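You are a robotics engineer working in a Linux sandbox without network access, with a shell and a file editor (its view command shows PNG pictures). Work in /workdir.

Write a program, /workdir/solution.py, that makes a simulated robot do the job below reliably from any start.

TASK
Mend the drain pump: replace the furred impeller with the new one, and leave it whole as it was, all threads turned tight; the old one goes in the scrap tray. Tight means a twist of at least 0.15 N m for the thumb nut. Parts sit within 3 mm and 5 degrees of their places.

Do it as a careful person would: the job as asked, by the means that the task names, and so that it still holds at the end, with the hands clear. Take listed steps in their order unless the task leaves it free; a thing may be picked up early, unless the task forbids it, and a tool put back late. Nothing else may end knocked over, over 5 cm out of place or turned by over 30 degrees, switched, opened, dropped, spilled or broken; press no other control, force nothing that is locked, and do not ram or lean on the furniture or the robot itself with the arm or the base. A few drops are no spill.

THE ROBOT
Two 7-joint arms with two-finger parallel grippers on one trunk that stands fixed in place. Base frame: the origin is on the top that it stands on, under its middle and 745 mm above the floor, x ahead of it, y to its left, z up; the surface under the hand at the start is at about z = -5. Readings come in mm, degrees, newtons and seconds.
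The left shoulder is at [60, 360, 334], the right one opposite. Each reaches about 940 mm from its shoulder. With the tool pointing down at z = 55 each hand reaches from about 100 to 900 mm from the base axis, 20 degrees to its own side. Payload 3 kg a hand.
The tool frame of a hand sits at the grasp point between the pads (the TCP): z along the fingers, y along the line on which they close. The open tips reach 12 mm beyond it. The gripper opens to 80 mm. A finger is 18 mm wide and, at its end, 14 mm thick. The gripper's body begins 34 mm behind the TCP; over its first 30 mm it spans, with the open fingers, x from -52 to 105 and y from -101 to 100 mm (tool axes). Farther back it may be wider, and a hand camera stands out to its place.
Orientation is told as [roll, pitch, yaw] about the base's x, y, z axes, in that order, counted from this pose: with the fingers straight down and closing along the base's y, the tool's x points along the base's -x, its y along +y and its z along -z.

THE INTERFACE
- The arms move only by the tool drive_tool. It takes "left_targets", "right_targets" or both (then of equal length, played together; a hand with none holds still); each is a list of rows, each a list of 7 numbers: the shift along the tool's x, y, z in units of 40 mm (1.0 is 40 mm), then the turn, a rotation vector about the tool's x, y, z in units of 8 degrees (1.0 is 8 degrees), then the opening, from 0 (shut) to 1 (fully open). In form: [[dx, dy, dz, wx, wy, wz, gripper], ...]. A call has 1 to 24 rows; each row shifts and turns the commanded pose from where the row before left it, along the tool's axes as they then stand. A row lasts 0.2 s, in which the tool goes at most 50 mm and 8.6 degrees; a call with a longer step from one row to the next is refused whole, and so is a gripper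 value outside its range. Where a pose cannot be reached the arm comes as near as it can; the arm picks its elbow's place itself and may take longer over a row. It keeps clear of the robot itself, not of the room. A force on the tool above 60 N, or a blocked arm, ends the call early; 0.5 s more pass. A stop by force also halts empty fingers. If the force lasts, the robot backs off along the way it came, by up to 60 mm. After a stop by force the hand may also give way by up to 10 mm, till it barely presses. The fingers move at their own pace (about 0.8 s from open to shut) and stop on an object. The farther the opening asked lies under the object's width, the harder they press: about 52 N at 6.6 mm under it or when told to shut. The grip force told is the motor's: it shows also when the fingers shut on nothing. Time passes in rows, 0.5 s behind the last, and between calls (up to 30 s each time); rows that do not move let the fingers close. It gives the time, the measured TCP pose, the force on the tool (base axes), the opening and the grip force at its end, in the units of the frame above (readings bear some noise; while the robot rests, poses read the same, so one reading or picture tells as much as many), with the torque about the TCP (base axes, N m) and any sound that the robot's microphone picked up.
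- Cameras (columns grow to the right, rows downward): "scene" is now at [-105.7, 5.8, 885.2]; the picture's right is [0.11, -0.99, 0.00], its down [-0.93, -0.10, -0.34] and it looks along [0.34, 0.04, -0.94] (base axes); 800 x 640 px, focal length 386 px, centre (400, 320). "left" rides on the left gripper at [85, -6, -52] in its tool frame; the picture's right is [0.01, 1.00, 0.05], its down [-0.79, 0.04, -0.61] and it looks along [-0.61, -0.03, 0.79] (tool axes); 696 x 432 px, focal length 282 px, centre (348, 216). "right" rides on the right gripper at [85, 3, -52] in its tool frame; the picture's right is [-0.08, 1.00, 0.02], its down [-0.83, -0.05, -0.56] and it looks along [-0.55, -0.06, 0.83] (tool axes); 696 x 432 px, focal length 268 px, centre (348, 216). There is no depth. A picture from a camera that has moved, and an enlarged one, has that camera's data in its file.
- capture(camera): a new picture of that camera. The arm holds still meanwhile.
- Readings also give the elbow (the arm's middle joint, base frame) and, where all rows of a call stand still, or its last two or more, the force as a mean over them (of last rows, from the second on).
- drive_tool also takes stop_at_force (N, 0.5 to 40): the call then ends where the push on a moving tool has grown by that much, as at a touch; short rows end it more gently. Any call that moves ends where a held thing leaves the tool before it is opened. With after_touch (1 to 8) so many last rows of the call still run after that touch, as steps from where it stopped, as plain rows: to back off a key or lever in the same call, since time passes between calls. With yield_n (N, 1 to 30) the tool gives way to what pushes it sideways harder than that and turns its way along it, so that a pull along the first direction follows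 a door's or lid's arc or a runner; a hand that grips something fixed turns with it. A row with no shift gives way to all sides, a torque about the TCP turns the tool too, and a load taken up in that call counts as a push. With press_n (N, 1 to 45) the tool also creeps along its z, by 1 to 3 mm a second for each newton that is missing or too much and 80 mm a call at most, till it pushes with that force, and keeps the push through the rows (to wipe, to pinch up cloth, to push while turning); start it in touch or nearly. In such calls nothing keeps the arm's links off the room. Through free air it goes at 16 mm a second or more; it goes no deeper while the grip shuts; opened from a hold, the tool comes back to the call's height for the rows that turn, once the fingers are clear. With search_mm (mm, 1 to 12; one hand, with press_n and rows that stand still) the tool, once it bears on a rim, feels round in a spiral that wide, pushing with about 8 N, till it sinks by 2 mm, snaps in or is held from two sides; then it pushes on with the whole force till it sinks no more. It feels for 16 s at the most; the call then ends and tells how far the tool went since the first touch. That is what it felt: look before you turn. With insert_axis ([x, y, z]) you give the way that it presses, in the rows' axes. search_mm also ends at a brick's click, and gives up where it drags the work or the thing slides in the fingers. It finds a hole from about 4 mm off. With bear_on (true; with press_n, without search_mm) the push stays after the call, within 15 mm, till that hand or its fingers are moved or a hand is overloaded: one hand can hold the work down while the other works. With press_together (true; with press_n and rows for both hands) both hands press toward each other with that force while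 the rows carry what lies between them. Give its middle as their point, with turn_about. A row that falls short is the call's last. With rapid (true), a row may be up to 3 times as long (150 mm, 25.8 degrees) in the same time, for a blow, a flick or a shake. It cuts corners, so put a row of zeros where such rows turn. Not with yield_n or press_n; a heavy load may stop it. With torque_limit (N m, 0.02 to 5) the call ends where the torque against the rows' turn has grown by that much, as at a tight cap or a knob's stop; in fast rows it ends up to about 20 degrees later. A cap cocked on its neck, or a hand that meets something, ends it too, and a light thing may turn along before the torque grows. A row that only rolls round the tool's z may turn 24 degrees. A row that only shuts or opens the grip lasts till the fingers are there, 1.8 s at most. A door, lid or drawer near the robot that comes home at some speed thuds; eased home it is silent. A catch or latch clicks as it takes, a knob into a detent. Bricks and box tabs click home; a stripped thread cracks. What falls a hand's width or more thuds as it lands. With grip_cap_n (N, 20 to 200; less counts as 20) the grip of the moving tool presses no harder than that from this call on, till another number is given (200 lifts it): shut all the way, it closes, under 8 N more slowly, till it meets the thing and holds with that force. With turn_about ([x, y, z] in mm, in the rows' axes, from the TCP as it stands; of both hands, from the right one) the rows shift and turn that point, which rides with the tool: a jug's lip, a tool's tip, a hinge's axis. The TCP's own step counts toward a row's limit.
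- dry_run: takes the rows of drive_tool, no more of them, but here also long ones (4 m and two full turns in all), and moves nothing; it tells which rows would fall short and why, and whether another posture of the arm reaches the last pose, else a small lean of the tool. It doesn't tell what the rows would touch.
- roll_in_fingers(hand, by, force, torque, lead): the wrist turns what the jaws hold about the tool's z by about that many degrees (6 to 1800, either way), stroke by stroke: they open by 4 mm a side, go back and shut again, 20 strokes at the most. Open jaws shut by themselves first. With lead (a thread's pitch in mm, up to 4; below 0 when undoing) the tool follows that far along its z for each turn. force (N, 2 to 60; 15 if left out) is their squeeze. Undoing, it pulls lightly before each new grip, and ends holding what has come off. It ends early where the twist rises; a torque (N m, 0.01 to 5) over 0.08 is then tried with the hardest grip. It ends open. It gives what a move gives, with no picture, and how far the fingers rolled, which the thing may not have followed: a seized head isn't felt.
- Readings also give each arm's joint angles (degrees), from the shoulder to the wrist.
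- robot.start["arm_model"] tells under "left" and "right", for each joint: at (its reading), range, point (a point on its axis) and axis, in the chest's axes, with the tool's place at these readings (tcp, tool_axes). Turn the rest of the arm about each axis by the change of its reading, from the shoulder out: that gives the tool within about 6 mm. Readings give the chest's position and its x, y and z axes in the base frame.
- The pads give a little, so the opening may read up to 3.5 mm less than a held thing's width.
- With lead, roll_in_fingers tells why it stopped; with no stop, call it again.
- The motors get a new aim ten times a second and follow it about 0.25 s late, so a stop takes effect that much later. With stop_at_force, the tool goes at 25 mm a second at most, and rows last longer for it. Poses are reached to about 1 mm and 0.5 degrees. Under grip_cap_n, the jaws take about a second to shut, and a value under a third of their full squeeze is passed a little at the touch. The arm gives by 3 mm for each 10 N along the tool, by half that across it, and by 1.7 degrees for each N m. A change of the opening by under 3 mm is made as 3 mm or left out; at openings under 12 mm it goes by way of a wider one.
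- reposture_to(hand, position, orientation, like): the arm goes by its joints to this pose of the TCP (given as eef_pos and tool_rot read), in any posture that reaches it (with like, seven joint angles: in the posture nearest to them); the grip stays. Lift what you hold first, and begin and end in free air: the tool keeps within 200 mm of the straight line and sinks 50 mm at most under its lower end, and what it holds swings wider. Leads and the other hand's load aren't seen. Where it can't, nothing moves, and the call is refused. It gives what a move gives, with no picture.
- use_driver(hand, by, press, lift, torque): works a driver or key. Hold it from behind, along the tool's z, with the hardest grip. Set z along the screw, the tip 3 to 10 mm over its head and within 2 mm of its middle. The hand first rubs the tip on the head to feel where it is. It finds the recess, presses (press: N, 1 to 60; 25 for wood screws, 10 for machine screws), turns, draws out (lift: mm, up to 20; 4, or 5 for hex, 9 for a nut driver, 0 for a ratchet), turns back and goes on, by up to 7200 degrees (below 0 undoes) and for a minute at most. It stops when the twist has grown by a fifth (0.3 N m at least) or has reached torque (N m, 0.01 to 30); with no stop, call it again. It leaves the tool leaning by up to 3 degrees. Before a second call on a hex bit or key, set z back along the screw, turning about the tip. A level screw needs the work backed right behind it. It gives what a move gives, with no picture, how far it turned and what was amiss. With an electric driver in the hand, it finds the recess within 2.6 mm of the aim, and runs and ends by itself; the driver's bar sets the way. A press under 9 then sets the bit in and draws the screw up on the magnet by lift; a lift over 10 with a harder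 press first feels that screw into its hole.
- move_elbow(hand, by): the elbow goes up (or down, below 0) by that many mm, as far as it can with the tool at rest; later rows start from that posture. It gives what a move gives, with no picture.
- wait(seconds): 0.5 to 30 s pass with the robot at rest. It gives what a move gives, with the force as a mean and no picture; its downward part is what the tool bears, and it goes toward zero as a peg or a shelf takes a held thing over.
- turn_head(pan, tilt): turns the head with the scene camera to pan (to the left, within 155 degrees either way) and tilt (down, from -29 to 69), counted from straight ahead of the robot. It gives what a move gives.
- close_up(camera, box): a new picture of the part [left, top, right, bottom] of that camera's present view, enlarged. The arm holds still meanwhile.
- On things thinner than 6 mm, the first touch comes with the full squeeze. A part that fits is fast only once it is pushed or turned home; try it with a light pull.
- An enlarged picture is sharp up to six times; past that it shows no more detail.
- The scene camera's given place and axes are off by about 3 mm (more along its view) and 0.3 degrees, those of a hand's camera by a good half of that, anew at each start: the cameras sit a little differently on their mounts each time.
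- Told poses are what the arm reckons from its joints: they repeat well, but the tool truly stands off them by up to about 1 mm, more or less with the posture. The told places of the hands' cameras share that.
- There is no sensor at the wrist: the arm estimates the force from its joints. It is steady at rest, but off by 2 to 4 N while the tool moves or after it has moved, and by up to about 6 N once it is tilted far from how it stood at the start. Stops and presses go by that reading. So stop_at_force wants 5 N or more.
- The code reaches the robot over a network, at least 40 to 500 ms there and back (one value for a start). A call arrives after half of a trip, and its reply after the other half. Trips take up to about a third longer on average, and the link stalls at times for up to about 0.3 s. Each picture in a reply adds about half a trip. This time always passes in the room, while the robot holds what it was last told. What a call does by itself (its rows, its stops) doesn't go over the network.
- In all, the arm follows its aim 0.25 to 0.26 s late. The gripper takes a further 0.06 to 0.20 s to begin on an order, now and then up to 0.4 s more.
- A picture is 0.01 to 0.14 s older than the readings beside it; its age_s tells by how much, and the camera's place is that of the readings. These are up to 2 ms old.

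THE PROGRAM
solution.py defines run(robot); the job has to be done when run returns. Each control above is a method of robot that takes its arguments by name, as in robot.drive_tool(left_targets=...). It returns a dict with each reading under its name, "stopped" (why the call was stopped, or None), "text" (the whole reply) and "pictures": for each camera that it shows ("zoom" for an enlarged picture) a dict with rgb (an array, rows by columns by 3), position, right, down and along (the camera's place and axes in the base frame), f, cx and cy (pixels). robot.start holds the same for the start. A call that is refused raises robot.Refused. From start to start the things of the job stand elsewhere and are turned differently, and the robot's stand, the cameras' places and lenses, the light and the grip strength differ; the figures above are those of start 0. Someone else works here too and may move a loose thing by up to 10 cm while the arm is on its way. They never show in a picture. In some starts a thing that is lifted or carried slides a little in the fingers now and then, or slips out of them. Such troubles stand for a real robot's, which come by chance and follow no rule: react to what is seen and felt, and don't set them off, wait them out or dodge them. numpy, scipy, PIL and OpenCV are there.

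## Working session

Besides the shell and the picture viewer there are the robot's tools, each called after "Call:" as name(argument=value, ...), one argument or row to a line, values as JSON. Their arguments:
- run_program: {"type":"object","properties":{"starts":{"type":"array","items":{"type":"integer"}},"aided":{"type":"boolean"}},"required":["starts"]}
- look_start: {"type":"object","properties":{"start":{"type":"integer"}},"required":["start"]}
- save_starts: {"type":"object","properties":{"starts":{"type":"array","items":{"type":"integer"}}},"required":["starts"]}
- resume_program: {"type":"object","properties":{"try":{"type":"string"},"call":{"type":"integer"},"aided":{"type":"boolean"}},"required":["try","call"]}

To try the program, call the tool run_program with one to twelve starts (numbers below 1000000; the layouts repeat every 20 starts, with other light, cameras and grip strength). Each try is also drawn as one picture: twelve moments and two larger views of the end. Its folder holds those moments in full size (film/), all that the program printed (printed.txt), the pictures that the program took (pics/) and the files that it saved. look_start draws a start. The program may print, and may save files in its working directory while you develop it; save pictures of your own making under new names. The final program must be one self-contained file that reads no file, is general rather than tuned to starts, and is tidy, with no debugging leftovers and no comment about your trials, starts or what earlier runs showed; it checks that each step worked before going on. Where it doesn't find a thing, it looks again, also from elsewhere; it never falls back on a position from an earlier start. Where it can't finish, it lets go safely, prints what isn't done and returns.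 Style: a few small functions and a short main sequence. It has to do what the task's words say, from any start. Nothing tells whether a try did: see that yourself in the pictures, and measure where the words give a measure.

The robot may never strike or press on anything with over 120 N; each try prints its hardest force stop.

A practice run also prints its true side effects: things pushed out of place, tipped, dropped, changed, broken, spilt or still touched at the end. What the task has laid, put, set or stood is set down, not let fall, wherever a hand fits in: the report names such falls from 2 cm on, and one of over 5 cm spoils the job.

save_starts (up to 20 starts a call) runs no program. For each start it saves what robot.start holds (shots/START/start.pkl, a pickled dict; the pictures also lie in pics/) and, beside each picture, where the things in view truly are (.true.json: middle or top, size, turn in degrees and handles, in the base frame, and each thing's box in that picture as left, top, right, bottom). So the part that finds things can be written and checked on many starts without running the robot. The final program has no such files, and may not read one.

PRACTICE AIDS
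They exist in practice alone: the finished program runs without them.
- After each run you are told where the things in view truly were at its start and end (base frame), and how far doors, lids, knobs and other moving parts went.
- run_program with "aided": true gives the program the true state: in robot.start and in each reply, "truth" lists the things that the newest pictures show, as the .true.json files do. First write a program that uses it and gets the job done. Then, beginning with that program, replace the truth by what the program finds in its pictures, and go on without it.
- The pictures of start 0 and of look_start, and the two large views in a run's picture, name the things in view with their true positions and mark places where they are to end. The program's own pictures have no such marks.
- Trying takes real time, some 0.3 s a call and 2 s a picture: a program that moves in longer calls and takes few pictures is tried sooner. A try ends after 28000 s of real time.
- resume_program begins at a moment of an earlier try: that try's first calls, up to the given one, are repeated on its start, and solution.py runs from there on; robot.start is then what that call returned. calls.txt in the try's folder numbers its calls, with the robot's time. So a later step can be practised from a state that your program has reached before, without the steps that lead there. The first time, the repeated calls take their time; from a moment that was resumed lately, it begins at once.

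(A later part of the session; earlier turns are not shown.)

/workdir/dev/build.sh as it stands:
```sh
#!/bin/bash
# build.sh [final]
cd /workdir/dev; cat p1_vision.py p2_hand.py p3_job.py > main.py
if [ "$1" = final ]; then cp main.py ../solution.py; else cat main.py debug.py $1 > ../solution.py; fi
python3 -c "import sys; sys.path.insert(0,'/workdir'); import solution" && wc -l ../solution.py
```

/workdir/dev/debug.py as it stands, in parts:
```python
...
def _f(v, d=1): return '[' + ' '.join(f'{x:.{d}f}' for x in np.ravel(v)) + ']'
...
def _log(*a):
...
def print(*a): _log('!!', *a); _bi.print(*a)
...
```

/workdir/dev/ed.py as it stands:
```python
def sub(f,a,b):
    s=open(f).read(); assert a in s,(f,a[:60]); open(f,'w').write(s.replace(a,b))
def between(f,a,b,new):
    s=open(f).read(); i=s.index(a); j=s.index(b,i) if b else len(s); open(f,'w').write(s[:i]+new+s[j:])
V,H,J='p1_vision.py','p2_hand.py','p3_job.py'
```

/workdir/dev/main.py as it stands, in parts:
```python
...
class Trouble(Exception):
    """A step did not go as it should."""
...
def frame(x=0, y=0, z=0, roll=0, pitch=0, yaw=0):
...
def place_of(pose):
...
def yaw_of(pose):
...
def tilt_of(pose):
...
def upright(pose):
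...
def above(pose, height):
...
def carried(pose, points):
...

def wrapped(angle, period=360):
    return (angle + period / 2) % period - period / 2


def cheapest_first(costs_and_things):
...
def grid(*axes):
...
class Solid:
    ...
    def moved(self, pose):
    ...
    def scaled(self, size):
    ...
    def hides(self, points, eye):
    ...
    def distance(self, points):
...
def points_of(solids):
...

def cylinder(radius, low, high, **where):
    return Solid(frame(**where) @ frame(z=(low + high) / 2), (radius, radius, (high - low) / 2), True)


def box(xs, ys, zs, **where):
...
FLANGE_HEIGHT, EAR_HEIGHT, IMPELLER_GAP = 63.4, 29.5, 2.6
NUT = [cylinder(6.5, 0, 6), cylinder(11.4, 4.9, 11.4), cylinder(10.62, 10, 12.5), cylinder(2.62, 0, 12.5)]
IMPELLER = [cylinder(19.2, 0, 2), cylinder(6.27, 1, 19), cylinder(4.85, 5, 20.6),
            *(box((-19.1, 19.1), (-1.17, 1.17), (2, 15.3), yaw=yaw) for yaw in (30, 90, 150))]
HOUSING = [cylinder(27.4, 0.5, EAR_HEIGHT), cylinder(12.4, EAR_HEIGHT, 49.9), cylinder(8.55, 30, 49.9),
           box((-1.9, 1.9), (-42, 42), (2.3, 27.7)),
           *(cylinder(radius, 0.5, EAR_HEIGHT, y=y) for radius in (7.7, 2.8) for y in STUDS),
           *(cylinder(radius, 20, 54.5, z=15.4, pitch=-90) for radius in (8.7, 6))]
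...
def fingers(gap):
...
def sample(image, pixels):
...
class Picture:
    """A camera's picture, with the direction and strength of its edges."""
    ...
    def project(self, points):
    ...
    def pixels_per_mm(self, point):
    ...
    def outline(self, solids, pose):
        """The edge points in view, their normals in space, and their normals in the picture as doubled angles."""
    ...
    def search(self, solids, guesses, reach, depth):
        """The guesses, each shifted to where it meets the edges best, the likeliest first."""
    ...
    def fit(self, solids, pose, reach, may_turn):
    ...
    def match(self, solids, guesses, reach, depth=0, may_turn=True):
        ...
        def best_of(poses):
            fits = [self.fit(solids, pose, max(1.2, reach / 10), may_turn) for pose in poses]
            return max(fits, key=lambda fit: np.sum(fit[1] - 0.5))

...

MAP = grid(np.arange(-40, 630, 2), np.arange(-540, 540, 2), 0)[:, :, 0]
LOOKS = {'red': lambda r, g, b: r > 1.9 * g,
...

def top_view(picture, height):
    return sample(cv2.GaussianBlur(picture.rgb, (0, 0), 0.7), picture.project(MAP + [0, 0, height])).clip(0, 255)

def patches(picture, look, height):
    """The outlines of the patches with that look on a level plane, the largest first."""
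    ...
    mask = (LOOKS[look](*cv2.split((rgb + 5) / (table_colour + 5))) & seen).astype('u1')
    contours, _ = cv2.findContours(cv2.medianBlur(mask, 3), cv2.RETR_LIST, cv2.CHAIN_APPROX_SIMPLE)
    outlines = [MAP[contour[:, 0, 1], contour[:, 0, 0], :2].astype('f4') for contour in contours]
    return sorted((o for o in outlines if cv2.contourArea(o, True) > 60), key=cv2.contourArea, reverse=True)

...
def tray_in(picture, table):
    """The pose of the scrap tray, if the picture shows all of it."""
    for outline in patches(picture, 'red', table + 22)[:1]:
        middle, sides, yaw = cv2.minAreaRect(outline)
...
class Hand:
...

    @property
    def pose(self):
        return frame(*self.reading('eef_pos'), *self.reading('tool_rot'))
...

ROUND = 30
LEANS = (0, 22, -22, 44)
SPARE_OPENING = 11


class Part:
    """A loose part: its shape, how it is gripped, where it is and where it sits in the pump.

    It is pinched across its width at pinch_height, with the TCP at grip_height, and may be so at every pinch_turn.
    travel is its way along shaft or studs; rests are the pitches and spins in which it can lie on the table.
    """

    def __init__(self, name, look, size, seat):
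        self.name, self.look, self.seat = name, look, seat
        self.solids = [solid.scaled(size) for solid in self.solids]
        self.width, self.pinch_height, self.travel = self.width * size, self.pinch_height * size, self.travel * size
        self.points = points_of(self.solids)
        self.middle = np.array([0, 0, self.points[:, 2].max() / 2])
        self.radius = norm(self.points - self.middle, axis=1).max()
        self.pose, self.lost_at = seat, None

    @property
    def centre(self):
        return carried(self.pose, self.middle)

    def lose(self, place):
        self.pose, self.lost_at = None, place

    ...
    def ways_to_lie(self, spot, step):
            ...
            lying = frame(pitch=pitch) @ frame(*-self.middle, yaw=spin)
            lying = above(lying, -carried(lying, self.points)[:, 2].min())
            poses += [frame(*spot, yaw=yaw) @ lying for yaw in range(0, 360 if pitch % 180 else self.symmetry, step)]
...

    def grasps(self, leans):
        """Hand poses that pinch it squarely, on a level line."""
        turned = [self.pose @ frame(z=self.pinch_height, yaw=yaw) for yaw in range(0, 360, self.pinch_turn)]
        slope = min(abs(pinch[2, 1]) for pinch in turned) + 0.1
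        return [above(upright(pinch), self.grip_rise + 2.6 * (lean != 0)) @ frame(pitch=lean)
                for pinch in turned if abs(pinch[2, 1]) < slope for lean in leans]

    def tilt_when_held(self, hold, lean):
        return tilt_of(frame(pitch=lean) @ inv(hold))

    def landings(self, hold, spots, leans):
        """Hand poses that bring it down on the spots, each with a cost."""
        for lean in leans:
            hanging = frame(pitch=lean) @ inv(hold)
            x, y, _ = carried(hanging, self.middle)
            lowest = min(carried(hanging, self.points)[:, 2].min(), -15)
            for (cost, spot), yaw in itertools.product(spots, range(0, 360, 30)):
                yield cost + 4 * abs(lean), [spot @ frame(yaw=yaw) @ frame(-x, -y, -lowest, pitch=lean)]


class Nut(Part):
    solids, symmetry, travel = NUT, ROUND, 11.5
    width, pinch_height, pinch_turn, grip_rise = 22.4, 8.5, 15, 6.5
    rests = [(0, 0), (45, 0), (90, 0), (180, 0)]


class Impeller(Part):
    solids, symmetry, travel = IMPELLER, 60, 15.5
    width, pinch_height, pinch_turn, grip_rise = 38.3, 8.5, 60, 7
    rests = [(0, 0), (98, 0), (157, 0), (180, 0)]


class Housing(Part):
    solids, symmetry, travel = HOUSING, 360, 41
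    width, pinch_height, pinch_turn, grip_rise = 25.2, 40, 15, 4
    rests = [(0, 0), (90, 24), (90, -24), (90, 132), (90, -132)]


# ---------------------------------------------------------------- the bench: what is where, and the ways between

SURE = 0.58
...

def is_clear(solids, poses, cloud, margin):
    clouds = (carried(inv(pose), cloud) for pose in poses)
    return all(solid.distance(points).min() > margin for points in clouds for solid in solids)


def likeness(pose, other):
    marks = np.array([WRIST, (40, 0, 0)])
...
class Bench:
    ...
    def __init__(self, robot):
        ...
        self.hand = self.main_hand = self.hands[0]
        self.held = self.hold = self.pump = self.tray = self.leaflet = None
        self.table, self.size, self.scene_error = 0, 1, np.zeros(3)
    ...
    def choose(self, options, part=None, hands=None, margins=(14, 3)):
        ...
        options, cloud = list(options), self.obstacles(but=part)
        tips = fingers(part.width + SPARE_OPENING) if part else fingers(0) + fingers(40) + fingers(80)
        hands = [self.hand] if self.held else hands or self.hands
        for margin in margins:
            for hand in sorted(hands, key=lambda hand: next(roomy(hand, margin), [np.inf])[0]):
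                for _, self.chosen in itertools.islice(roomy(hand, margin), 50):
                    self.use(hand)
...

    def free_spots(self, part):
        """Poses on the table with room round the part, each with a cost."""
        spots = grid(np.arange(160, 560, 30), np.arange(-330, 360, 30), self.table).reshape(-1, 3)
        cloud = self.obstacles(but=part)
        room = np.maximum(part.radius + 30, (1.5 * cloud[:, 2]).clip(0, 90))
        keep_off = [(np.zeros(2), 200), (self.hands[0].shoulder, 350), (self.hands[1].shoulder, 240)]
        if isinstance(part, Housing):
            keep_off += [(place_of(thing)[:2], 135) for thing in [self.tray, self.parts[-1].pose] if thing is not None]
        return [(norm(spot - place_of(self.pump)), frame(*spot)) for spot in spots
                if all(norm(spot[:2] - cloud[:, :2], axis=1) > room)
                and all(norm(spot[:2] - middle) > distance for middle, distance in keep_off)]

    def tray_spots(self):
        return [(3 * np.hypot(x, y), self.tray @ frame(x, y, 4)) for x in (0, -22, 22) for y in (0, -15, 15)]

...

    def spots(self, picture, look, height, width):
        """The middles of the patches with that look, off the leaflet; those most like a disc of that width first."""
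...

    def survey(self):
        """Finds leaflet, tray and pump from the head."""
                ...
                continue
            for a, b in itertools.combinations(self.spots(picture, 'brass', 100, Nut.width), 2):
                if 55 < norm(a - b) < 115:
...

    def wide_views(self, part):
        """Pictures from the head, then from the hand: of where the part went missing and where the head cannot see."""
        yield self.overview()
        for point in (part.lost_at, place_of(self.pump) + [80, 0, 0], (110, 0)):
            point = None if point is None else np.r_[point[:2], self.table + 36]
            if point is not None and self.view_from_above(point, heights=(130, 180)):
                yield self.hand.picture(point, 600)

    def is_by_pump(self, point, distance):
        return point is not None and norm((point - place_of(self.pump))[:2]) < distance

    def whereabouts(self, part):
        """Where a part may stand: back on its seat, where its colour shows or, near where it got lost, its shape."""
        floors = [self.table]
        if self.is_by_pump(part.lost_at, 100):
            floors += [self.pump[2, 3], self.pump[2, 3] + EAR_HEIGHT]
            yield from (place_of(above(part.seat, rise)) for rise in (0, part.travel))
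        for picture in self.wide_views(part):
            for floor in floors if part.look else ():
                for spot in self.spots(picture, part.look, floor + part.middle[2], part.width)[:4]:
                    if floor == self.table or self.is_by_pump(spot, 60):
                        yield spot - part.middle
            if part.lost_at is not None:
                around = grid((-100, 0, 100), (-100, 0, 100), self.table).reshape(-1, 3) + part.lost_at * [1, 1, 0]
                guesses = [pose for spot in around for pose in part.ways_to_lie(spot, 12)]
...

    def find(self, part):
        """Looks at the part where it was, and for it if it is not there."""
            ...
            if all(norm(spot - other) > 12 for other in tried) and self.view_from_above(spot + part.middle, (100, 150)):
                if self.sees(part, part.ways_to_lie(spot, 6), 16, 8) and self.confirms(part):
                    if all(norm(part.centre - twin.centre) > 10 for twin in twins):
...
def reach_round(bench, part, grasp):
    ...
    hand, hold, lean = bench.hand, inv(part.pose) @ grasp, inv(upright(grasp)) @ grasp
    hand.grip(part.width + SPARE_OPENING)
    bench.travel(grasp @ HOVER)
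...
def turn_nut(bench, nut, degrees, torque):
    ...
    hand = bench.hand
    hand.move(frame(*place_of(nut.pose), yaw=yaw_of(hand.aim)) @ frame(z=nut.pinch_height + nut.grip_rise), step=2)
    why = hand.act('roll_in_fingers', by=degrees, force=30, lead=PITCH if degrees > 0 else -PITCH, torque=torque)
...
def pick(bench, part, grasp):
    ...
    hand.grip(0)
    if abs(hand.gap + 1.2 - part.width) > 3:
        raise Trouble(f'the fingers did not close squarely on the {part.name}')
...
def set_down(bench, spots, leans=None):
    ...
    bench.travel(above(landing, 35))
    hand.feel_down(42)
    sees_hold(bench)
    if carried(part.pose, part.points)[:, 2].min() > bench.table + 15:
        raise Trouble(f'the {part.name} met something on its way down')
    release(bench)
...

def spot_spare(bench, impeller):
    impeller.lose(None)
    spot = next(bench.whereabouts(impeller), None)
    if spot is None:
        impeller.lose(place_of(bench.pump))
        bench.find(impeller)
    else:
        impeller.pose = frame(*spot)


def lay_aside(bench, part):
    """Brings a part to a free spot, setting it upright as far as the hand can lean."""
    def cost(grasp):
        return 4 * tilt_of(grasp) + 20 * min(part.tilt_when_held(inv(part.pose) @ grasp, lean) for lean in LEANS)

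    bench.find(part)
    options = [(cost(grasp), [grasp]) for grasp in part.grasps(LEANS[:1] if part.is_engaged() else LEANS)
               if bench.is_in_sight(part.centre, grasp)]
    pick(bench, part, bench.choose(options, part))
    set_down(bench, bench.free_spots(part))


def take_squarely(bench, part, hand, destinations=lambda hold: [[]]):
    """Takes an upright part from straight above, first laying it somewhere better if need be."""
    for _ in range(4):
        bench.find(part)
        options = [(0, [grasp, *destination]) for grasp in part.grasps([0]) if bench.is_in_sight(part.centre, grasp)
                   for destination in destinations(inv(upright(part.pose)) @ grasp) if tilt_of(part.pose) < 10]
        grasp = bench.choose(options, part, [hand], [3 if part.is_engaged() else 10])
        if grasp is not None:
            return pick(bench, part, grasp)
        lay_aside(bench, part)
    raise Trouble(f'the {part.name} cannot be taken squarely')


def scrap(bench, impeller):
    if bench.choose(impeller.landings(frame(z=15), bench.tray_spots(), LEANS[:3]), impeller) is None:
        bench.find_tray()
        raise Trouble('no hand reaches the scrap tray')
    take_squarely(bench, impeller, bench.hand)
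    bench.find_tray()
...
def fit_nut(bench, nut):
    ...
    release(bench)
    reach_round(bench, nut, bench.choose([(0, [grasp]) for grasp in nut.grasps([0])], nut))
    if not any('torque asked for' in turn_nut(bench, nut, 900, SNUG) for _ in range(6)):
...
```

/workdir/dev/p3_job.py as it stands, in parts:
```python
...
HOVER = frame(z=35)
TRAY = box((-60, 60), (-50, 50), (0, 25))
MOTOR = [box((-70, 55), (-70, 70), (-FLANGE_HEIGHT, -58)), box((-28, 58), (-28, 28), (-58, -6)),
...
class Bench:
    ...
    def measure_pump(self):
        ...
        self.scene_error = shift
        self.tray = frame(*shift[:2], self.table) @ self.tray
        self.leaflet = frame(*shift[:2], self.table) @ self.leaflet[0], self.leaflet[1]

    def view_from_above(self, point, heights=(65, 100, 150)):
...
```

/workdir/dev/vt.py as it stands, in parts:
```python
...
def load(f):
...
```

View /workdir/tmp/a.png

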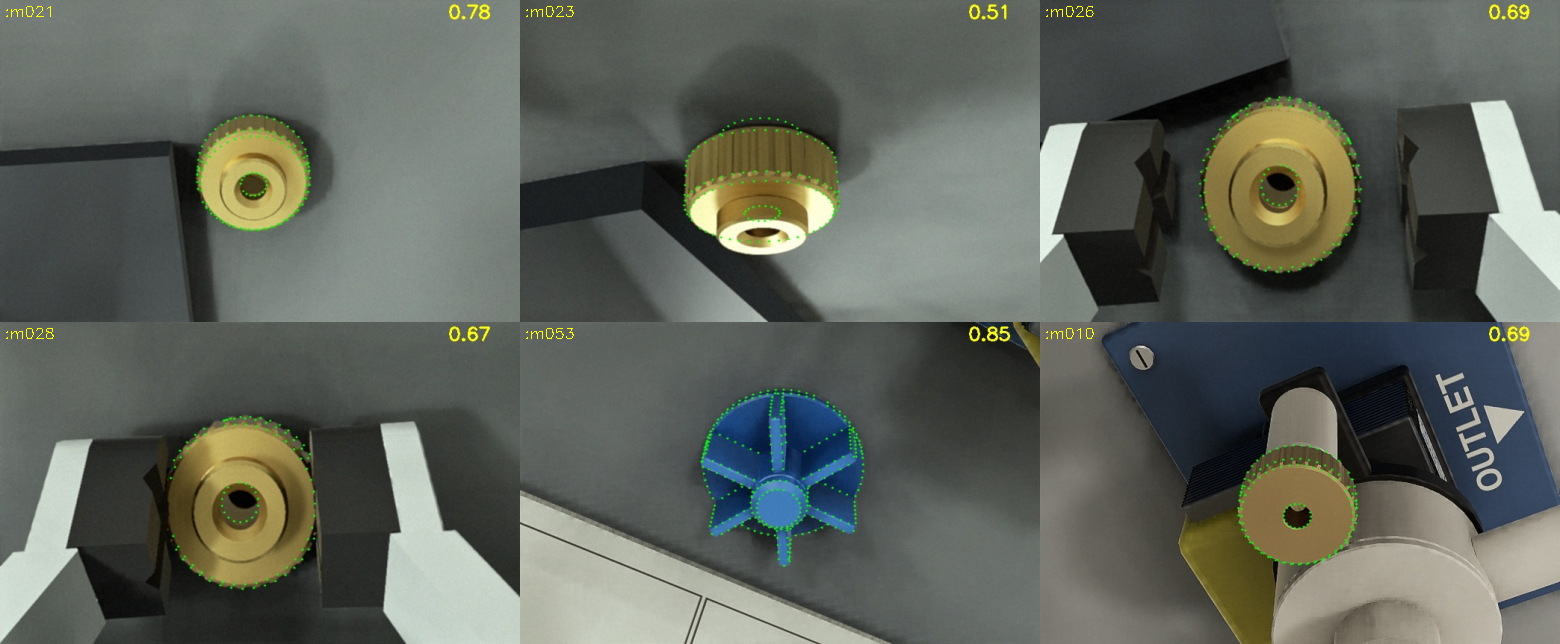

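```bash
cd /workdir/dev; cat > mock.py <<'E'
import sys,glob,re,pickle,os
from vt import *
from main import *
class R:
    Refused=Exception
    start=pickle.load(open('/workdir/shots/0/start.pkl','rb'))
    def dry_run(s,**k): return {'text':'every row is in reach'}
def pose_in(l):
    m=re.search(r'\[([^\]]*)\]y([-\d.]+)t',l); return frame(*map(float,m[1].split()),yaw=float(m[2]))
def bench_of(d):
    L=open(d+'/log.txt').read().split('\n'); b=Bench(R()); b.use=lambda h:setattr(b,'hand',h)
    l=[l for l in L if '== spot_spare' in l][0]; k=float(re.search(r'k=([\d.]+)',l)[1]); b.size=k
    b.pump=above(pose_in(l),-IMPELLER_GAP*k); b.pump=frame(*place_of(b.pump),yaw=wrapped(yaw_of(b.pump),180)); b.table=b.pump[2,3]-FLANGE_HEIGHT*k
    P=Picture(load(sorted(glob.glob(d+'/pics/*_zoom.png'))[0])); f,n=leaflet_foot(P); b.leaflet=above(f,b.table),n; b.tray=tray_in(P,b.table)
    b.survey=b.measure_pump=lambda:None; get_to_know(b); b.first=P
    T=[t for t in truth(int(d.split('start')[-1])) if t['name']=='new impeller'][0]; b.parts[-1].pose=frame(*T['centre'][:2],b.table)
    return b
def layouts():
    out={}
    for d in sorted(glob.glob('/workdir/runs/02[789]_start*')): out[int(d.split('start')[-1])%20]=d
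    return dict(sorted(out.items()))
E
cat > t8.py <<'E'
from mock import *
for s,d in layouts().items():
    b=bench_of(d); h=b.parts[2]
    top=sample(b.first.rgb,b.first.project(carried(b.pump,np.array([[[20*np.cos(a),20*np.sin(a),29.5] for a in np.arange(0,6.28,.3)]])))).reshape(-1,3)
    rgb=top_view(b.first,10); tc=np.median(rgb[rgb.sum(2)>0],axis=0)
    print(s,'leaflet',place_of(b.leaflet[0]).round(),round(b.leaflet[1]),'spots',len(b.free_spots(h)),len(b.free_spots(b.parts[0])),'table',tc.round(),'white',np.round((np.median(top,0)+5)/(tc+5),2))
b=bench_of('/workdir/runs/029_start23'); b.parts[0].pose=frame(310,209,b.table); b.parts[1].pose=frame(310,269,b.table)
print([place_of(p)[:2] for c,p in b.free_spots(b.parts[2])])
E
python3 t8.py
```

```text
0 leaflet [433. -55.  -6.] 342 spots 22 36 table [137. 140. 136.] white [1.33 1.28 1.21]
1 leaflet [473.  36.  -9.] 448 spots 46 77 table [114. 120. 126.] white [1.48 1.4  1.32]
2 leaflet [484. -64.  -8.] 405 spots 31 52 table [115. 121. 113.] white [1.69 1.66 1.53]
3 leaflet [427.  26. -13.] 340 spots 8 35 table [151. 144. 137.] white [1.3  1.29 1.24]
4 leaflet [453. 163.  -2.] 378 spots 35 54 table [116. 116. 120.] white [1.52 1.46 1.38]
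5 leaflet [ 429. -130.   -2.] 445 spots 71 85 table [139. 138. 139.] white [1.19 1.12 1.02]
6 leaflet [472.  77.  -9.] 434 spots 26 75 table [123. 112. 112.] white [1.49 1.48 1.39]
7 leaflet [441.  19. -10.] 350 spots 20 44 table [118. 115. 120.] white [1.21 1.17 1.07]
8 leaflet [405. 328.  -5.] 421 spots 60 72 table [126. 126. 125.] white [1.56 1.52 1.47]
9 leaflet [476.  71.  -7.] 433 spots 17 42 table [148. 143. 145.] white [1.23 1.19 1.12]
10 leaflet [470.   9.  -4.] 342 spots 10 38 table [108. 109. 111.] white [1.42 1.33 1.21]
11 leaflet [417. -17.  -7.] 375 spots 32 55 table [105. 104.  94.] white [1.6  1.55 1.47]
12 leaflet [511.  70.  -2.] 411 spots 20 64 table [126. 138. 135.] white [1.51 1.45 1.39]
13 leaflet [405.  47.  -8.] 422 spots 19 41 table [117. 111. 109.] white [1.54 1.47 1.33]
14 leaflet [516.  18.  -6.] 325 spots 29 68 table [100. 103.  93.] white [1.53 1.46 1.33]
15 leaflet [423.  32.  -9.] 377 spots 6 21 table [132. 120. 118.] white [1.39 1.37 1.28]
16 leaflet [471.  55.  -9.] 462 spots 26 51 table [136. 131. 133.] white [1.32 1.28 1.22]
17 leaflet [382.  83.  -7.] 386 spots 10 19 table [137. 139. 138.] white [1.43 1.39 1.32]
18 leaflet [467. 195.  -8.] 450 spots 30 57 table [132. 140. 136.] white [1.37 1.3  1.23]
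19 leaflet [409.  91.  -7.] 422 spots 21 45 table [126. 132. 123.] white [1.52 1.49 1.37]
[]
```

```bash
cd /workdir/dev; cat >> mock.py <<'E'
_small={}
def pic_of(d,n):
    """the program's picture and logged pose behind overlay n"""
    sm=lambda f:cv2.resize(cv2.imread(f),(48,30),interpolation=cv2.INTER_AREA).astype('f4')
    if d not in _small: _small[d]={f:sm(f) for f in glob.glob(d+'/pics/*_zoom.png')}
    o=sm(f'{d}/m{n:03d}.jpg'); f=min(_small[d],key=lambda f:np.abs(_small[d][f]-o).mean())
    l=[l for l in open(d+'/log.txt') if f' m{n} ' in l][0]
    return Picture(load(f)),pose_in(l)
def show(P,solids,pose,mm=45,px=420,text=''):
    c=P.project(carried(pose,points_of(solids).mean(0))); s=px/(mm*P.pixels_per_mm(place_of(pose)))
    M=np.array([[s,0,px/2-s*c[0]],[0,s,px/2-s*c[1]]]); im=cv2.warpAffine(P.rgb,M,(px,px),flags=cv2.INTER_CUBIC).clip(0,255).astype('u1')
    dots(im,P.project(P.outline(solids,pose)[0])*s+M[:,2]); cv2.putText(im,text,(4,18),0,.6,(255,255,0),1); return im
E
cat > t9.py <<'E'
from mock import *
d='/workdir/runs/029_start22'; ims=[]
for n in (21,23,25,26):
    P,pose=pic_of(d,n)
    q,sc=P.match(NUT,[upright(pose)@frame(z=16,pitch=180)],8,8); print(n,sc,place_of(q),tilt_of(q))
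    ims.append(show(P,NUT,q,36,390,f'{sc:.2f}'))
tile(ims,4)
E
python3 t9.py
```

```text
21 0.7240478474895523 [ 171.6462367  -268.29486029    2.79835822] 177.69637994775826
23 0.5931267967631711 [ 171.85996871 -265.58454524    6.65943481] 179.58467962425587
25 0.9037314429651099 [ 174.16102549 -270.7230862     1.14229156] 176.01169064900202
26 0.699602494005345 [ 173.83431661 -270.18952437    7.37096372] 175.7450913721443
```

View /workdir/tmp/a.png

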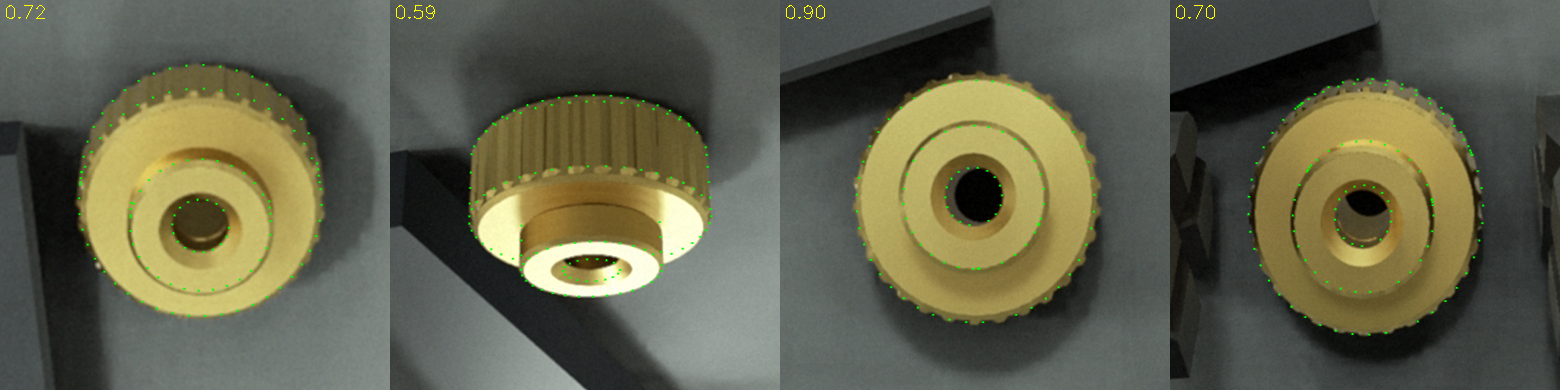

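```bash
cd /workdir/dev; cat > t9.py <<'E'
from mock import *
d='/workdir/runs/029_start22'
def nut(a,b,c): return [cylinder(6.5, 0, a), cylinder(11.4, b, 11.4), cylinder(10.62, a, 12.5), cylinder(2.62, 6, 12.5), cylinder(c,0,2)]
D=[pic_of(d,n) for n in (21,23,24,25,26,27,29)]
for a,b,c in ((4.1,4.9,3.8),(3.7,4.7,3.8),(4.4,5.3,3.8),(3.9,5.0,3.8),(3.5,4.4,3.8)):
    r=[P.match(nut(a,b,c),[upright(pose)@frame(z=16,pitch=180)],8,8) for P,pose in D]
    print(a,b,c,[f'{sc:.2f} z{q[2,3]:.1f} t{tilt_of(q):.0f}' for q,sc in r])
N=nut(3.9,4.9,3.8)
def tot(P,S,g):
    q,sc=P.match(S,[g],8,8); return f'{sc:.2f}({(sc-.5)*len(P.outline(S,q)[0]):.0f})'
print('inverted: flip/up',[(tot(P,N,upright(p)@frame(z=16,pitch=180)),tot(P,N,p)) for P,p in D])
d='/workdir/runs/029_start23'
for n in (10,12,13,16,17,18,19,20,26,28):
    P,p=pic_of(d,n); print(n,'old',tot(P,NUT,p),'new',tot(P,N,p),'flip',tot(P,N,upright(p)@frame(z=16,pitch=180)))
E
python3 t9.py
```

```text
4.1 4.9 3.8 ['0.77 z6.1 t179', '0.75 z6.7 t179', '0.72 z5.9 t180', '0.81 z5.4 t178', '0.62 z7.0 t179', '0.54 z10.6 t174', '0.75 z8.2 t179']
3.7 4.7 3.8 ['0.76 z5.5 t179', '0.78 z6.5 t180', '0.75 z5.3 t179', '0.81 z5.2 t177', '0.59 z6.5 t180', '0.54 z10.2 t175', '0.76 z8.1 t179']
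4.4 5.3 3.8 ['0.77 z6.2 t179', '0.60 z6.7 t179', '0.73 z6.2 t180', '0.84 z5.8 t178', '0.66 z7.4 t179', '0.54 z10.8 t174', '0.68 z8.6 t178']
3.9 5.0 3.8 ['0.77 z5.9 t179', '0.82 z6.7 t179', '0.73 z5.7 t179', '0.82 z5.3 t178', '0.61 z7.0 t180', '0.55 z10.3 t175', '0.80 z8.3 t179']
3.5 4.4 3.8 ['0.75 z5.0 t178', '0.73 z6.4 t179', '0.76 z4.7 t178', '0.81 z4.9 t178', '0.60 z6.2 t179', '0.54 z10.0 t175', '0.70 z7.1 t179']
inverted: flip/up [('0.77(48)', '0.78(36)'), ('0.82(53)', '0.55(8)'), ('0.74(42)', '0.78(36)'), ('0.82(47)', '0.86(40)'), ('0.60(17)', '0.69(23)'), ('0.54(7)', '0.50(-0)'), ('0.79(51)', '0.68(22)')]
10 old 0.70(25) new 0.70(25) flip 0.38(-21)
12 old 0.81(37) new 0.81(39) flip 0.48(-3)
13 old 0.79(35) new 0.79(39) flip 0.45(-8)
16 old 0.67(20) new 0.69(24) flip 0.36(-24)
17 old 0.67(20) new 0.68(24) flip 0.37(-22)
18 old 0.71(24) new 0.73(31) flip 0.41(-15)
19 old 0.81(38) new 0.81(38) flip 0.48(-4)
20 old 0.72(27) new 0.72(27) flip 0.44(-11)
26 old 0.77(35) new 0.77(35) flip 0.46(-7)
28 old 0.61(14) new 0.61(14) flip 0.41(-16)
```

```bash
cd /workdir/dev; cp p?_*.py old/; cat > /tmp/e.py <<'E'
from ed import *
sub(V,"NUT = [cylinder(6.5, 0, 6), cylinder(11.4, 4.9, 11.4), cylinder(10.62, 10, 12.5), cylinder(2.62, 0, 12.5)]",
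"""NUT = [cylinder(6.5, 0, 4), cylinder(3.8, 0, 2), cylinder(11.4, 5, 11.4), cylinder(10.62, 4, 12.5),
       cylinder(2.62, 6, 12.5)]""")
sub(V,"np.sum(fit[1] - 0.5)","np.sum(fit[1] - 0.42)")
sub(V,'''def wrapped(angle''','''def lowest(pose, points):
    return carried(pose, points)[:, 2].min()


def wrapped(angle''')
sub(V,'''def cylinder(radius''','''def is_clear(solids, poses, cloud, margin):
    clouds = (carried(inv(pose), cloud) for pose in poses)
    return all(solid.distance(points).min() > margin for points in clouds for solid in solids)


def cylinder(radius''')
between(J,"def is_clear(solids","def likeness","")
between(V,"MAP = grid","def top_view",'''MAP = grid(np.arange(-40, 720, 2), np.arange(-600, 600, 2), 0)[:, :, 0]
LOOKS = {'red': lambda r, g, b: r > 1.9 * g,
         'blue': lambda r, g, b: g + b > 3.6 * r,
         'brass': lambda r, g, b: (r > 1.3 * b) & (g > 1.15 * b) & (r < 1.6 * g),
         'white': lambda r, g, b: (r > 1.1) & (b > 1)}


''')
between(V,"def patches(picture","    contours, _ =",'''def patches(picture, look, height, earlier=None):
    """The outlines of the patches on a level plane that have that look against the table, or an earlier picture."""
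    rgb = top_view(picture, height)
    seen = rgb.sum(2) > 0
    table_colour = np.median(picture.rgb.reshape(-1, 3) if seen.mean() < 0.1 else rgb[seen], axis=0)
    background = top_view(earlier, height) if earlier else table_colour
    mask = (LOOKS[look](*cv2.split((rgb + 5) / (background + 5))) & seen).astype('u1')
''')
sub(V,"    return sorted((o for o in outlines if cv2.contourArea(o, True) > 60), key=cv2.contourArea, reverse=True)",
      "    return [outline for outline in outlines if cv2.contourArea(outline, True) > 60]")
sub(V,"for outline in patches(picture, 'red', table + 22)[:1]:","for outline in patches(picture, 'red', table + 22):")

between(J,"ROUND = 30","    @property\n    def centre",'''ROUND = 30
LEANS = (0, 24, -24, 44, 58)
SPARE_OPENING = 11
BODY_POINTS, HAND_POINTS = points_of(GRIPPER_BODY), points_of(GRIPPER_BODY + fingers(0))


class Part:
    """A loose part: its shape, how it is gripped, where it is and where it sits in the pump.

    travel is its way along shaft or studs, and rests are the pitches and spins in which it can lie.
    A pinch is a width and the height where it has that width, at every pinch_turn; the TCP goes grip_rise higher.
    """

    def __init__(self, name, look, size, seat):
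        self.name, self.look, self.seat = name, look, seat
        self.solids = [solid.scaled(size) for solid in self.solids]
        self.pinches, self.travel = np.array(self.pinches) * size, self.travel * size
        self.points = points_of(self.solids)
        self.middle = np.array([0, 0, self.points[:, 2].max() / 2])
        self.radius = norm(self.points - self.middle, axis=1).max()
        self.pose, self.lost_at = seat, None

    @property
    def pinch(self):
        return self.pinches[0 if tilt_of(self.pose) < 120 else -1]

''')
sub(J,"lying = above(lying, -carried(lying, self.points)[:, 2].min())","lying = above(lying, -lowest(lying, self.points))")
between(J,"    def grasps(self, leans)","# ---------------------------------------------------------------- the bench",'''    def grasps(self, leans):
        """Hand poses that pinch it on a level line, each with a cost."""
        (width, height), points = self.pinch, carried(self.pose, self.points)
        lines = [(abs(wrapped(yaw, self.pinch_turn)), self.pose @ frame(z=height, yaw=yaw)) for yaw in range(0, 360, 15)]
        for (skew, line), lean in itertools.product(lines, leans):
            grasp = above(upright(line), self.grip_rise + 2.6 * (lean != 0)) @ frame(pitch=lean)
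            grasp = above(grasp, max(0, points[:, 2].min() + 1.8 - lowest(grasp, HAND_POINTS)))
            if skew < 20 and abs(line[2, 1]) < 0.3:
                if is_clear(GRIPPER_BODY + fingers(width + SPARE_OPENING), [grasp], points, 0):
                    yield 20 * skew + 4 * abs(lean) + 6000 * line[2, 1] ** 2, grasp

    def tilt_when_held(self, hold, lean):
        return tilt_of(frame(pitch=lean) @ inv(hold))

    def landings(self, hold, spots, leans):
        """Hand poses that bring it down on the spots, each with a cost."""
        for lean in leans:
            hanging = frame(pitch=lean) @ inv(hold)
            x, y, _ = carried(hanging, self.middle)
            z = min(lowest(hanging, self.points), lowest(frame(pitch=lean), HAND_POINTS))
            for (cost, spot), yaw in itertools.product(spots, range(0, 360, 30)):
                yield cost + 4 * abs(lean), [spot @ frame(yaw=yaw) @ frame(-x, -y, -z, pitch=lean)]


class Nut(Part):
    solids, symmetry, travel = NUT, ROUND, 11.5
    pinches, pinch_turn, grip_rise = [(22.4, 8.5)], 15, 6.5
    rests = [(pitch, 0) for pitch in range(0, 181, 15)]


class Impeller(Part):
    solids, symmetry, travel = IMPELLER, 60, 15.5
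    pinches, pinch_turn, grip_rise = [(38.3, 8.5)], 60, 7
    rests = [(0, 0), (40, 0), (40, 20), (40, 40), (98, 0), (157, 0), (180, 0)]


class Housing(Part):
    solids, symmetry, travel = HOUSING, 360, 41
    pinches, pinch_turn, grip_rise = [(25.2, 40), (54.8, 12)], 15, 4.5
    rests = [(0, 0), (90, 24), (90, -24), (90, 132), (90, -132), (180, 0)]


''')
sub(J,"        tips = fingers(part.width + SPARE_OPENING) if part else fingers(0) + fingers(40) + fingers(80)\n",
"""        gaps = [(self.hand.gap if self.held else part.pinch[0]) + SPARE_OPENING] if part else [0, 40, 80]
        tips = [solid for gap in gaps for solid in fingers(gap)]
""")
sub(J,"itertools.islice(roomy(hand, margin), 50)","itertools.islice(roomy(hand, margin), 120)")
between(J,"    def free_spots(self","    def tray_spots",'''    def free_spots(self, part):
        """Poses on the table where the part can lie; the nearer to the pump and the roomier, the cheaper."""
        cloud = self.obstacles(but=part)
        room = np.maximum(part.radius + 30, (1.5 * cloud[:, 2]).clip(0, 90))
        keep_off = [(np.zeros(2), 200), (self.hands[0].shoulder, 370), (self.hands[1].shoulder, 240)]
        if isinstance(part, Housing):
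            keep_off += [(place_of(thing)[:2], 135) for thing in [self.tray, self.parts[-1].pose] if thing is not None]
        for spot in grid(np.arange(190, 560, 30), np.arange(-390, 450, 30)).reshape(-1, 2):
            gaps = norm(spot - cloud[:, :2], axis=1)
            lack = max(0, (room - gaps).max(), *(distance - norm(spot - middle) for middle, distance in keep_off))
            if gaps.min() > part.radius + 5 and lack < 50:
                yield norm(spot - place_of(self.pump)[:2]) + 20 * lack, frame(*spot, self.table)

''')
between(J,"    def spots(self, picture","    def survey(self)",'''    def spots(self, picture, look, height, radius):
        """The middles of the patches with that look, off the leaflet; those most like a disc of that size first."""
        foot, length = self.leaflet
        sheet = box((0, 1), (-length / 2, length / 2), (0, 350), pitch=36).moved(foot)
        found = []
        for outline in patches(picture, look, height, self.first_overview if look == 'white' else None):
            middle, reach = cv2.minEnclosingCircle(outline)
            spot, radii = np.r_[middle, height], np.array([reach, np.sqrt(cv2.contourArea(outline) / np.pi)])
            if reach < radius + 50 and not sheet.hides((2 * spot - picture.eye)[None], picture.eye)[0]:
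                found.append((norm(radii - radius), spot))
        return cheapest_first(found)

''')
sub(J,"'brass', 100, Nut.width)","'brass', 100, 11)")
sub(J,"self.held = self.hold = self.pump = self.tray = self.leaflet = None","self.held = self.hold = self.pump = self.tray = self.leaflet = self.first_overview = None")
between(J,"    def wide_views(self","    def find(self, part)",'''    def wide_views(self, part):
        """Pictures from the head, then from the hand: of where a small part got lost and where the head cannot see."""
        yield self.overview()
        for point in () if isinstance(part, Housing) else (part.lost_at, place_of(self.pump) + [80, 0, 0], (110, 0)):
            point = np.r_[point[:2], self.table + 36]
            if self.view_from_above(point, heights=(130, 180)):
                yield self.hand.picture(point, 600)

    def is_by_pump(self, point, distance):
        return norm((point - place_of(self.pump))[:2]) < distance

    def whereabouts(self, part):
        """Where a lost part may stand: back on its seat, or where its colour shows on the table or on the pump."""
        floors = [self.table]
        if self.is_by_pump(part.lost_at, 130) and part.lost_at[2] > self.pump[2, 3]:
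            floors += [self.pump[2, 3], self.pump[2, 3] + 36]
            yield from (place_of(above(part.seat, rise)) for rise in (0, part.travel))
        for picture in self.wide_views(part):
            for floor in floors:
                for spot in self.spots(picture, part.look, floor + part.middle[2], 0.85 * part.radius)[:4]:
                    if floor == self.table or self.is_by_pump(spot, 70):
                        yield spot - part.middle

''')
sub(J,"if self.sees(part, part.ways_to_lie(spot, 6), 16, 8) and self.confirms(part):","if self.sees(part, part.ways_to_lie(spot, 8), 10 + part.radius / 3, 12) and self.confirms(part):")
sub(J,"hand.grip(part.width + SPARE_OPENING)","hand.grip(part.pinch[0] + SPARE_OPENING)")
sub(J,"frame(z=nut.pinch_height + nut.grip_rise)","frame(z=nut.pinch[1] + nut.grip_rise)")
sub(J,"abs(hand.gap + 1.2 - part.width)","abs(hand.gap + 1.2 - part.pinch[0])")
sub(J,'''    hand.feel_down(42)
    sees_hold(bench)
    if carried(part.pose, part.points)[:, 2].min() > bench.table + 15:
''','''    is_touching = hand.feel_down(min(42, lowest(hand.aim, BODY_POINTS) - bench.table - 2))
    sees_hold(bench)
    if is_touching and hand.pose[2, 3] > landing[2, 3] + 12:
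''')
between(J,"def spot_spare(bench","def scrap(bench",'''def spot_spare(bench, impeller):
    """Makes sure that the spare is there, so that nothing gets laid on it."""
    bench.first_overview = bench.overview()
    spots = bench.spots(bench.first_overview, impeller.look, bench.table + 10, 0.85 * impeller.radius)
    if spots:
        impeller.pose = frame(*spots[0][:2], bench.table)
    else:
        impeller.lose(place_of(bench.tray))
        bench.find(impeller)


def lay_aside(bench, part):
    """Stands a part on a free spot; one that has fallen over is turned up as far as the hand can lean each time."""
    def tilt_left(grasp):
        return min(part.tilt_when_held(inv(part.pose) @ grasp, lean) for lean in LEANS)

    bench.find(part)
    for _ in range(4):
        options = [(cost + 40 * max(5, tilt_left(grasp)), [grasp]) for cost, grasp in
                   part.grasps([0] if part.is_engaged() else LEANS[:4]) if bench.is_in_sight(part.centre, grasp)]
        pick(bench, part, bench.choose(options, part))
        set_down(bench, bench.free_spots(part))
        if tilt_of(part.pose) < 10:
            return
    raise Trouble(f'the {part.name} does not stand upright')


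def take_squarely(bench, part, hand, destinations=lambda hold: [[]]):
    """Takes an upright part from straight above, first laying it somewhere better if need be."""
    for _ in range(3):
        bench.find(part)
        options = [(cost, [grasp, *destination]) for cost, grasp in part.grasps([0])
                   for destination in destinations(inv(upright(part.pose)) @ grasp)
                   if tilt_of(part.pose) < 10 and cost < 250 and bench.is_in_sight(part.centre, grasp)]
        grasp = bench.choose(options, part, [hand], [3 if part.is_engaged() else 10])
        if grasp is not None:
            return pick(bench, part, grasp)
        lay_aside(bench, part)
    raise Trouble(f'the {part.name} cannot be taken squarely')


''')
sub(J,"bench.choose([(0, [grasp]) for grasp in nut.grasps([0])], nut)","bench.choose([(cost, [grasp]) for cost, grasp in nut.grasps([0])], nut)")
E
PYTHONPATH=. python3 /tmp/e.py; ./build.sh; grep -n "\.width\|pinch_height" main.py
cat > t8.py <<'E'
from mock import *
import time
rng=np.random.default_rng(0)
def feasible(b,part):
    o=[(c,[g]) for c,g in part.grasps(LEANS[:4]) if b.is_in_sight(part.centre,g)]
    return b.choose(o,part,margins=[3])
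for s,d in layouts().items():
    b=bench_of(d); new=b.parts[-1]; p0=place_of(new.pose).copy(); out=[]; n=[0,0]
    ns=len(list(b.free_spots(b.parts[2])))
    sp=b.spots(b.first,'blue',b.table+10,18.5)[0]
    nut=b.parts[0]
    for i in range(14):
        a=rng.uniform(0,6.3); nut.pose=frame(*place_of(b.pump)[:2]+rng.uniform(40,150)*np.array([np.cos(a),np.sin(a)]),b.table); q=place_of(inv(b.pump)@nut.pose)
        if -40<q[0]<70 and abs(q[1])<40 or place_of(inv(b.leaflet[0])@nut.pose)[0]>-12: continue
        if -70<q[0]<55 and abs(q[1])<70: nut.pose=above(nut.pose,5.4)
        if norm(b.obstacles(nut)-nut.centre,axis=1).min()<12: continue
        n[0]+=1
        if feasible(b,nut) is None: out.append(('nut',*q[:2].round().astype(int).tolist()))
    for p in b.parts[:4]: p.pose=None
    for i in range(14):
        a=rng.uniform(0,6.3); new.pose=frame(*p0+rng.uniform(40,100)*np.array([np.cos(a),np.sin(a),0]),yaw=rng.uniform(0,60)); q=place_of(inv(b.pump)@new.pose)
        if norm((b.obstacles(new)-new.centre)[:,:2],axis=1).min()<25 or TRAY.moved(b.tray).distance(new.centre)==0 or np.abs(q[:2]).max()<70: continue
        n[1]+=1
        if feasible(b,new) is None: out.append(('imp',*place_of(new.pose)[:2].round().astype(int).tolist()))
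    print(s,'lf',place_of(b.leaflet[0])[:2].round(),round(b.leaflet[1]),'spare err',round(norm((sp-p0)[:2])),'spots',ns,n,out,flush=True)
E
time python3 t8.py
```

```text
1148 ../solution.pyTraceback (most recent call last):
  File "/workdir/dev/t8.py", line 8, in <module>
    b=bench_of(d); new=b.parts[-1]; p0=place_of(new.pose).copy(); out=[]; n=[0,0]
  File "/workdir/dev/mock.py", line 14, in bench_of
    P=Picture(load(sorted(glob.glob(d+'/pics/*_zoom.png'))[0])); f,n=leaflet_foot(P); b.leaflet=above(f,b.table),n; b.tray=tray_in(P,b.table)
                                                                 ^^^
TypeError: cannot unpack non-iterable NoneType object

real	0m0.434s
user	0m0.576s
sys	0m0.064s
```

```bash
cd /workdir/dev; cat > /tmp/e.py <<'E'
from ed import *
between(V,"def leaflet_foot(picture)","def tray_in",'''def leaflet_foot(picture):
    """The middle of the leaflet's lower edge, with y along it: a step from dark to bright of about its width."""
    grey = np.log(picture.rgb.sum(2) + 30)
    found = []
    for yaw in range(-44, 45):
        points = carried(frame(yaw=yaw), MAP)
        levels = sample(grey, picture.project(points))
        before = np.max([np.roll(levels, shift, 0) for shift in (4, 7, 12)], 0)
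        is_step = ((levels > before + 0.12) & (before > 3)).astype('f4')
        scores = cv2.blur(is_step, (201, 1)) + cv2.blur(is_step, (231, 1)) - cv2.blur(is_step, (401, 1))
        best = np.unravel_index(cv2.blur(scores, (31, 1)).argmax(), scores.shape)
        found.append((-scores[best], frame(*points[best], yaw=yaw) @ frame(x=-3)))
    return cheapest_first(found)[0]


''')
E
PYTHONPATH=. python3 /tmp/e.py; ./build.sh; cat > t10.py <<'E'
from mock import *
ims=[]
for s,d in layouts().items():
    P=Picture(load(sorted(glob.glob(d+'/pics/*_zoom.png'))[0])); f=leaflet_foot(P)
    T=[t for t in truth(s) if t['name']=='leaflet'][0]
    print(s,carried(inv(f),np.array(T['centre'])).round(),round(yaw_of(f)),T.get('yaw',T.get('turn')),tray_in(P,0) is not None,end=' | ')
E
python3 t10.py
```

```text
1150 ../solution.py
0 [ 94.   3. 126.] 2 -88.0 True | 1 [110.  -6. 134.] -12 -101.0 True | 2 [ 99.   2. 127.] 3 -86.0 True | 3 [ 87.  -0. 117.] 1 -88.0 True | 4 [ 95.  -2. 134.] -8 -98.0 True | 5 [100.   6. 135.] -16 -106.0 True | 6 [ 99.  -0. 131.] 2 -88.0 True | 7 [102.  -2. 123.] -8 -98.0 True | 8 [101.  10. 133.] 3 -87.0 True | 9 [ 99.  11. 133.] -18 -107.0 True | 10 [ 96.  -1. 137.] 9 -81.0 True | 11 [ 96.  -1. 118.] -18 -107.0 True | 12 [ 90.  -1. 128.] 6 -83.0 True | 13 [ 95.  -1. 123.] 0 -90.0 True | 14 [105.  -4. 128.] -4 -94.0 True | 15 [107.   0. 114.] 4 -86.0 True | 16 [106.  -3. 133.] -1 -91.0 True | 17 [ 97.   1. 119.] 1 -89.0 True | 18 [100.   1. 134.] 19 -71.0 True | 19 [ 98.   6. 123.] 13 -77.0 True | 
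```

```bash
cd /workdir/dev; cat > /tmp/e.py <<'E'
from ed import *
sub(V,'''        found.append((-scores[best], frame(*points[best], yaw=yaw) @ frame(x=-3)))
    return cheapest_first(found)[0]
''','''        if scores[best] > 0.8:
            found.append((-scores[best], frame(*points[best], yaw=yaw) @ frame(x=-5)))
    return cheapest_first(found)[0] if found else None
''')
sub(J,'''        foot, length = self.leaflet
        half = max(length, 460) - length / 2
        sheet = grid(0, np.arange(-half, half, 12), np.arange(0, 360, 12)).reshape(-1, 3)
        return np.concatenate([carried(foot @ frame(pitch=36), sheet), carried(self.pump, points_of(MOTOR)),''','''        sheet = grid(0, np.linspace(-1, 1, 40), np.linspace(-1, 1, 30)).reshape(-1, 3) * LEAFLET.half
        return np.concatenate([carried(self.leaflet @ LEAFLET.pose, sheet), carried(self.pump, points_of(MOTOR)),''')
sub(J,'''        foot, length = self.leaflet
        sheet = box((0, 1), (-length / 2, length / 2), (0, 350), pitch=36).moved(foot)
        found = []
''','''        sheet, found = LEAFLET.moved(self.leaflet), []
''')
sub(J,"TRAY = box((-60","LEAFLET = box((0, 1), (-232, 232), (0, 350), pitch=36)\nTRAY = box((-60")
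sub(J,'''        self.tray = frame(*shift[:2], self.table) @ self.tray
        self.leaflet = frame(*shift[:2], self.table) @ self.leaflet[0], self.leaflet[1]
''','''        self.tray, self.leaflet = (frame(*shift[:2], self.table) @ pose for pose in (self.tray, self.leaflet))
''')
sub('mock.py',"f,n=leaflet_foot(P); b.leaflet=above(f,b.table),n;","b.leaflet=above(leaflet_foot(P),b.table);")
sub('t8.py',"'lf',place_of(b.leaflet[0])[:2].round(),round(b.leaflet[1]),","")
sub('t8.py',"b.leaflet[0]","b.leaflet")
E
PYTHONPATH=. python3 /tmp/e.py; ./build.sh; time python3 t8.py
```

```text
1147 ../solution.py
0 spare err 5 spots 103 [7, 14] [('nut', -5, -59)]
1 spare err 10 spots 127 [14, 8] [('nut', 89, -17), ('nut', 139, -47), ('nut', 132, 28), ('nut', 145, 2)]
2 spare err 4 spots 109 [9, 0] [('nut', 30, -47), ('nut', 80, 0), ('nut', 101, 47)]
3 spare err 5 spots 104 [10, 11] [('nut', 70, 46), ('nut', -58, -1), ('nut', -18, -89), ('nut', 85, 60)]
4 spare err 4 spots 112 [13, 8] [('nut', 75, -55), ('nut', 68, -95), ('nut', -47, -17), ('nut', 77, -70), ('nut', 117, 17)]
5 spare err 6 spots 129 [8, 5] [('nut', 57, -88)]
6 spare err 2 spots 110 [10, 13] [('nut', 6, -58), ('nut', -24, -56)]
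7 spare err 8 spots 108 [9, 14] []
8 spare err 4 spots 107 [9, 9] [('nut', 33, 46), ('nut', -58, -6), ('nut', 11, -41), ('nut', 73, -46), ('nut', 95, 42), ('nut', -49, -24)]
9 spare err 6 spots 91 [10, 13] [('nut', 34, -83), ('nut', 78, -72), ('nut', 17, -58), ('nut', 28, -52)]
10 spare err 3 spots 101 [9, 10] [('nut', 111, -41), ('nut', 13, -52), ('nut', 83, 68), ('nut', -3, 82), ('nut', 30, -46)]
11 spare err 8 spots 108 [8, 12] [('nut', -48, -41), ('nut', 39, 42), ('nut', 76, -19), ('nut', 80, -1), ('nut', 10, 84)]
12 spare err 1 spots 100 [11, 14] []
13 spare err 5 spots 101 [7, 13] []
14 spare err 12 spots 108 [10, 10] [('nut', 32, -41), ('nut', -7, 48)]
15 spare err 15 spots 88 [8, 7] [('nut', 86, 90), ('nut', 84, 104), ('nut', 28, -47), ('nut', 73, -64)]
16 spare err 5 spots 94 [10, 9] [('nut', 17, -82), ('nut', 117, 0), ('nut', 123, -5)]
17 spare err 6 spots 69 [9, 11] [('nut', 93, 36), ('nut', 38, -46), ('nut', -54, 7), ('nut', 93, 17)]
18 spare err 1 spots 83 [12, 10] [('nut', -37, 49), ('nut', 6, -40), ('nut', 87, 59), ('nut', 125, 82)]
19 spare err 5 spots 70 [9, 13] [('nut', -4, 44), ('nut', 81, -22), ('nut', -1, 59), ('nut', -41, -22), ('nut', 13, 88), ('nut', -52, -15)]
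real	1m22.122s
user	1m23.914s
sys	0m1.024s
```

```bash
cd /workdir/dev; cat > x_drop.py <<'E'

# ---- practice only: let go of parts in mid-carry
_D = dict(left=0, bench=None, fit=False, d=0)
_persist2 = persist
def persist(bench, step, *a):
    if _D['bench'] is None: _D['rng'] = np.random.default_rng(int(bench.robot.start['pictures']['left']['rgb'].sum()))
    _D.update(bench=bench, left=1, fit=step.__name__.startswith('fit'), d=_D['rng'].uniform(3, 70))
    return _persist2(bench, step, *a)
_drive = Hand.drive
def _dr(s, track, **o):
    b = _D['bench']
    if b and b.held and _D['left'] and not o and len(track) > 2:
        fine = s.track(track[0], track[-1], 2, 1)
        ds = np.array([norm((place_of(p) - place_of(b.held.seat))[:2]) for p in fine])
        hit = np.flatnonzero(ds < _D['d'] if _D['fit'] else ds > _D['d'])
        if len(hit):
            _D['left'] -= 1
            _drive(s, s.track(track[0], fine[hit[0]], 35)[:25])
            s.grip(s.gap + 8); _log(' * DROP', b.held.name, _f(place_of(inv(b.pump) @ s.pose), 0)); s.grip(0)
            raise Trouble('practice drop')
    return _drive(s, track, **o)
Hand.drive = _dr
E
./build.sh x_drop.py
```

```text
1169 ../solution.py
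```

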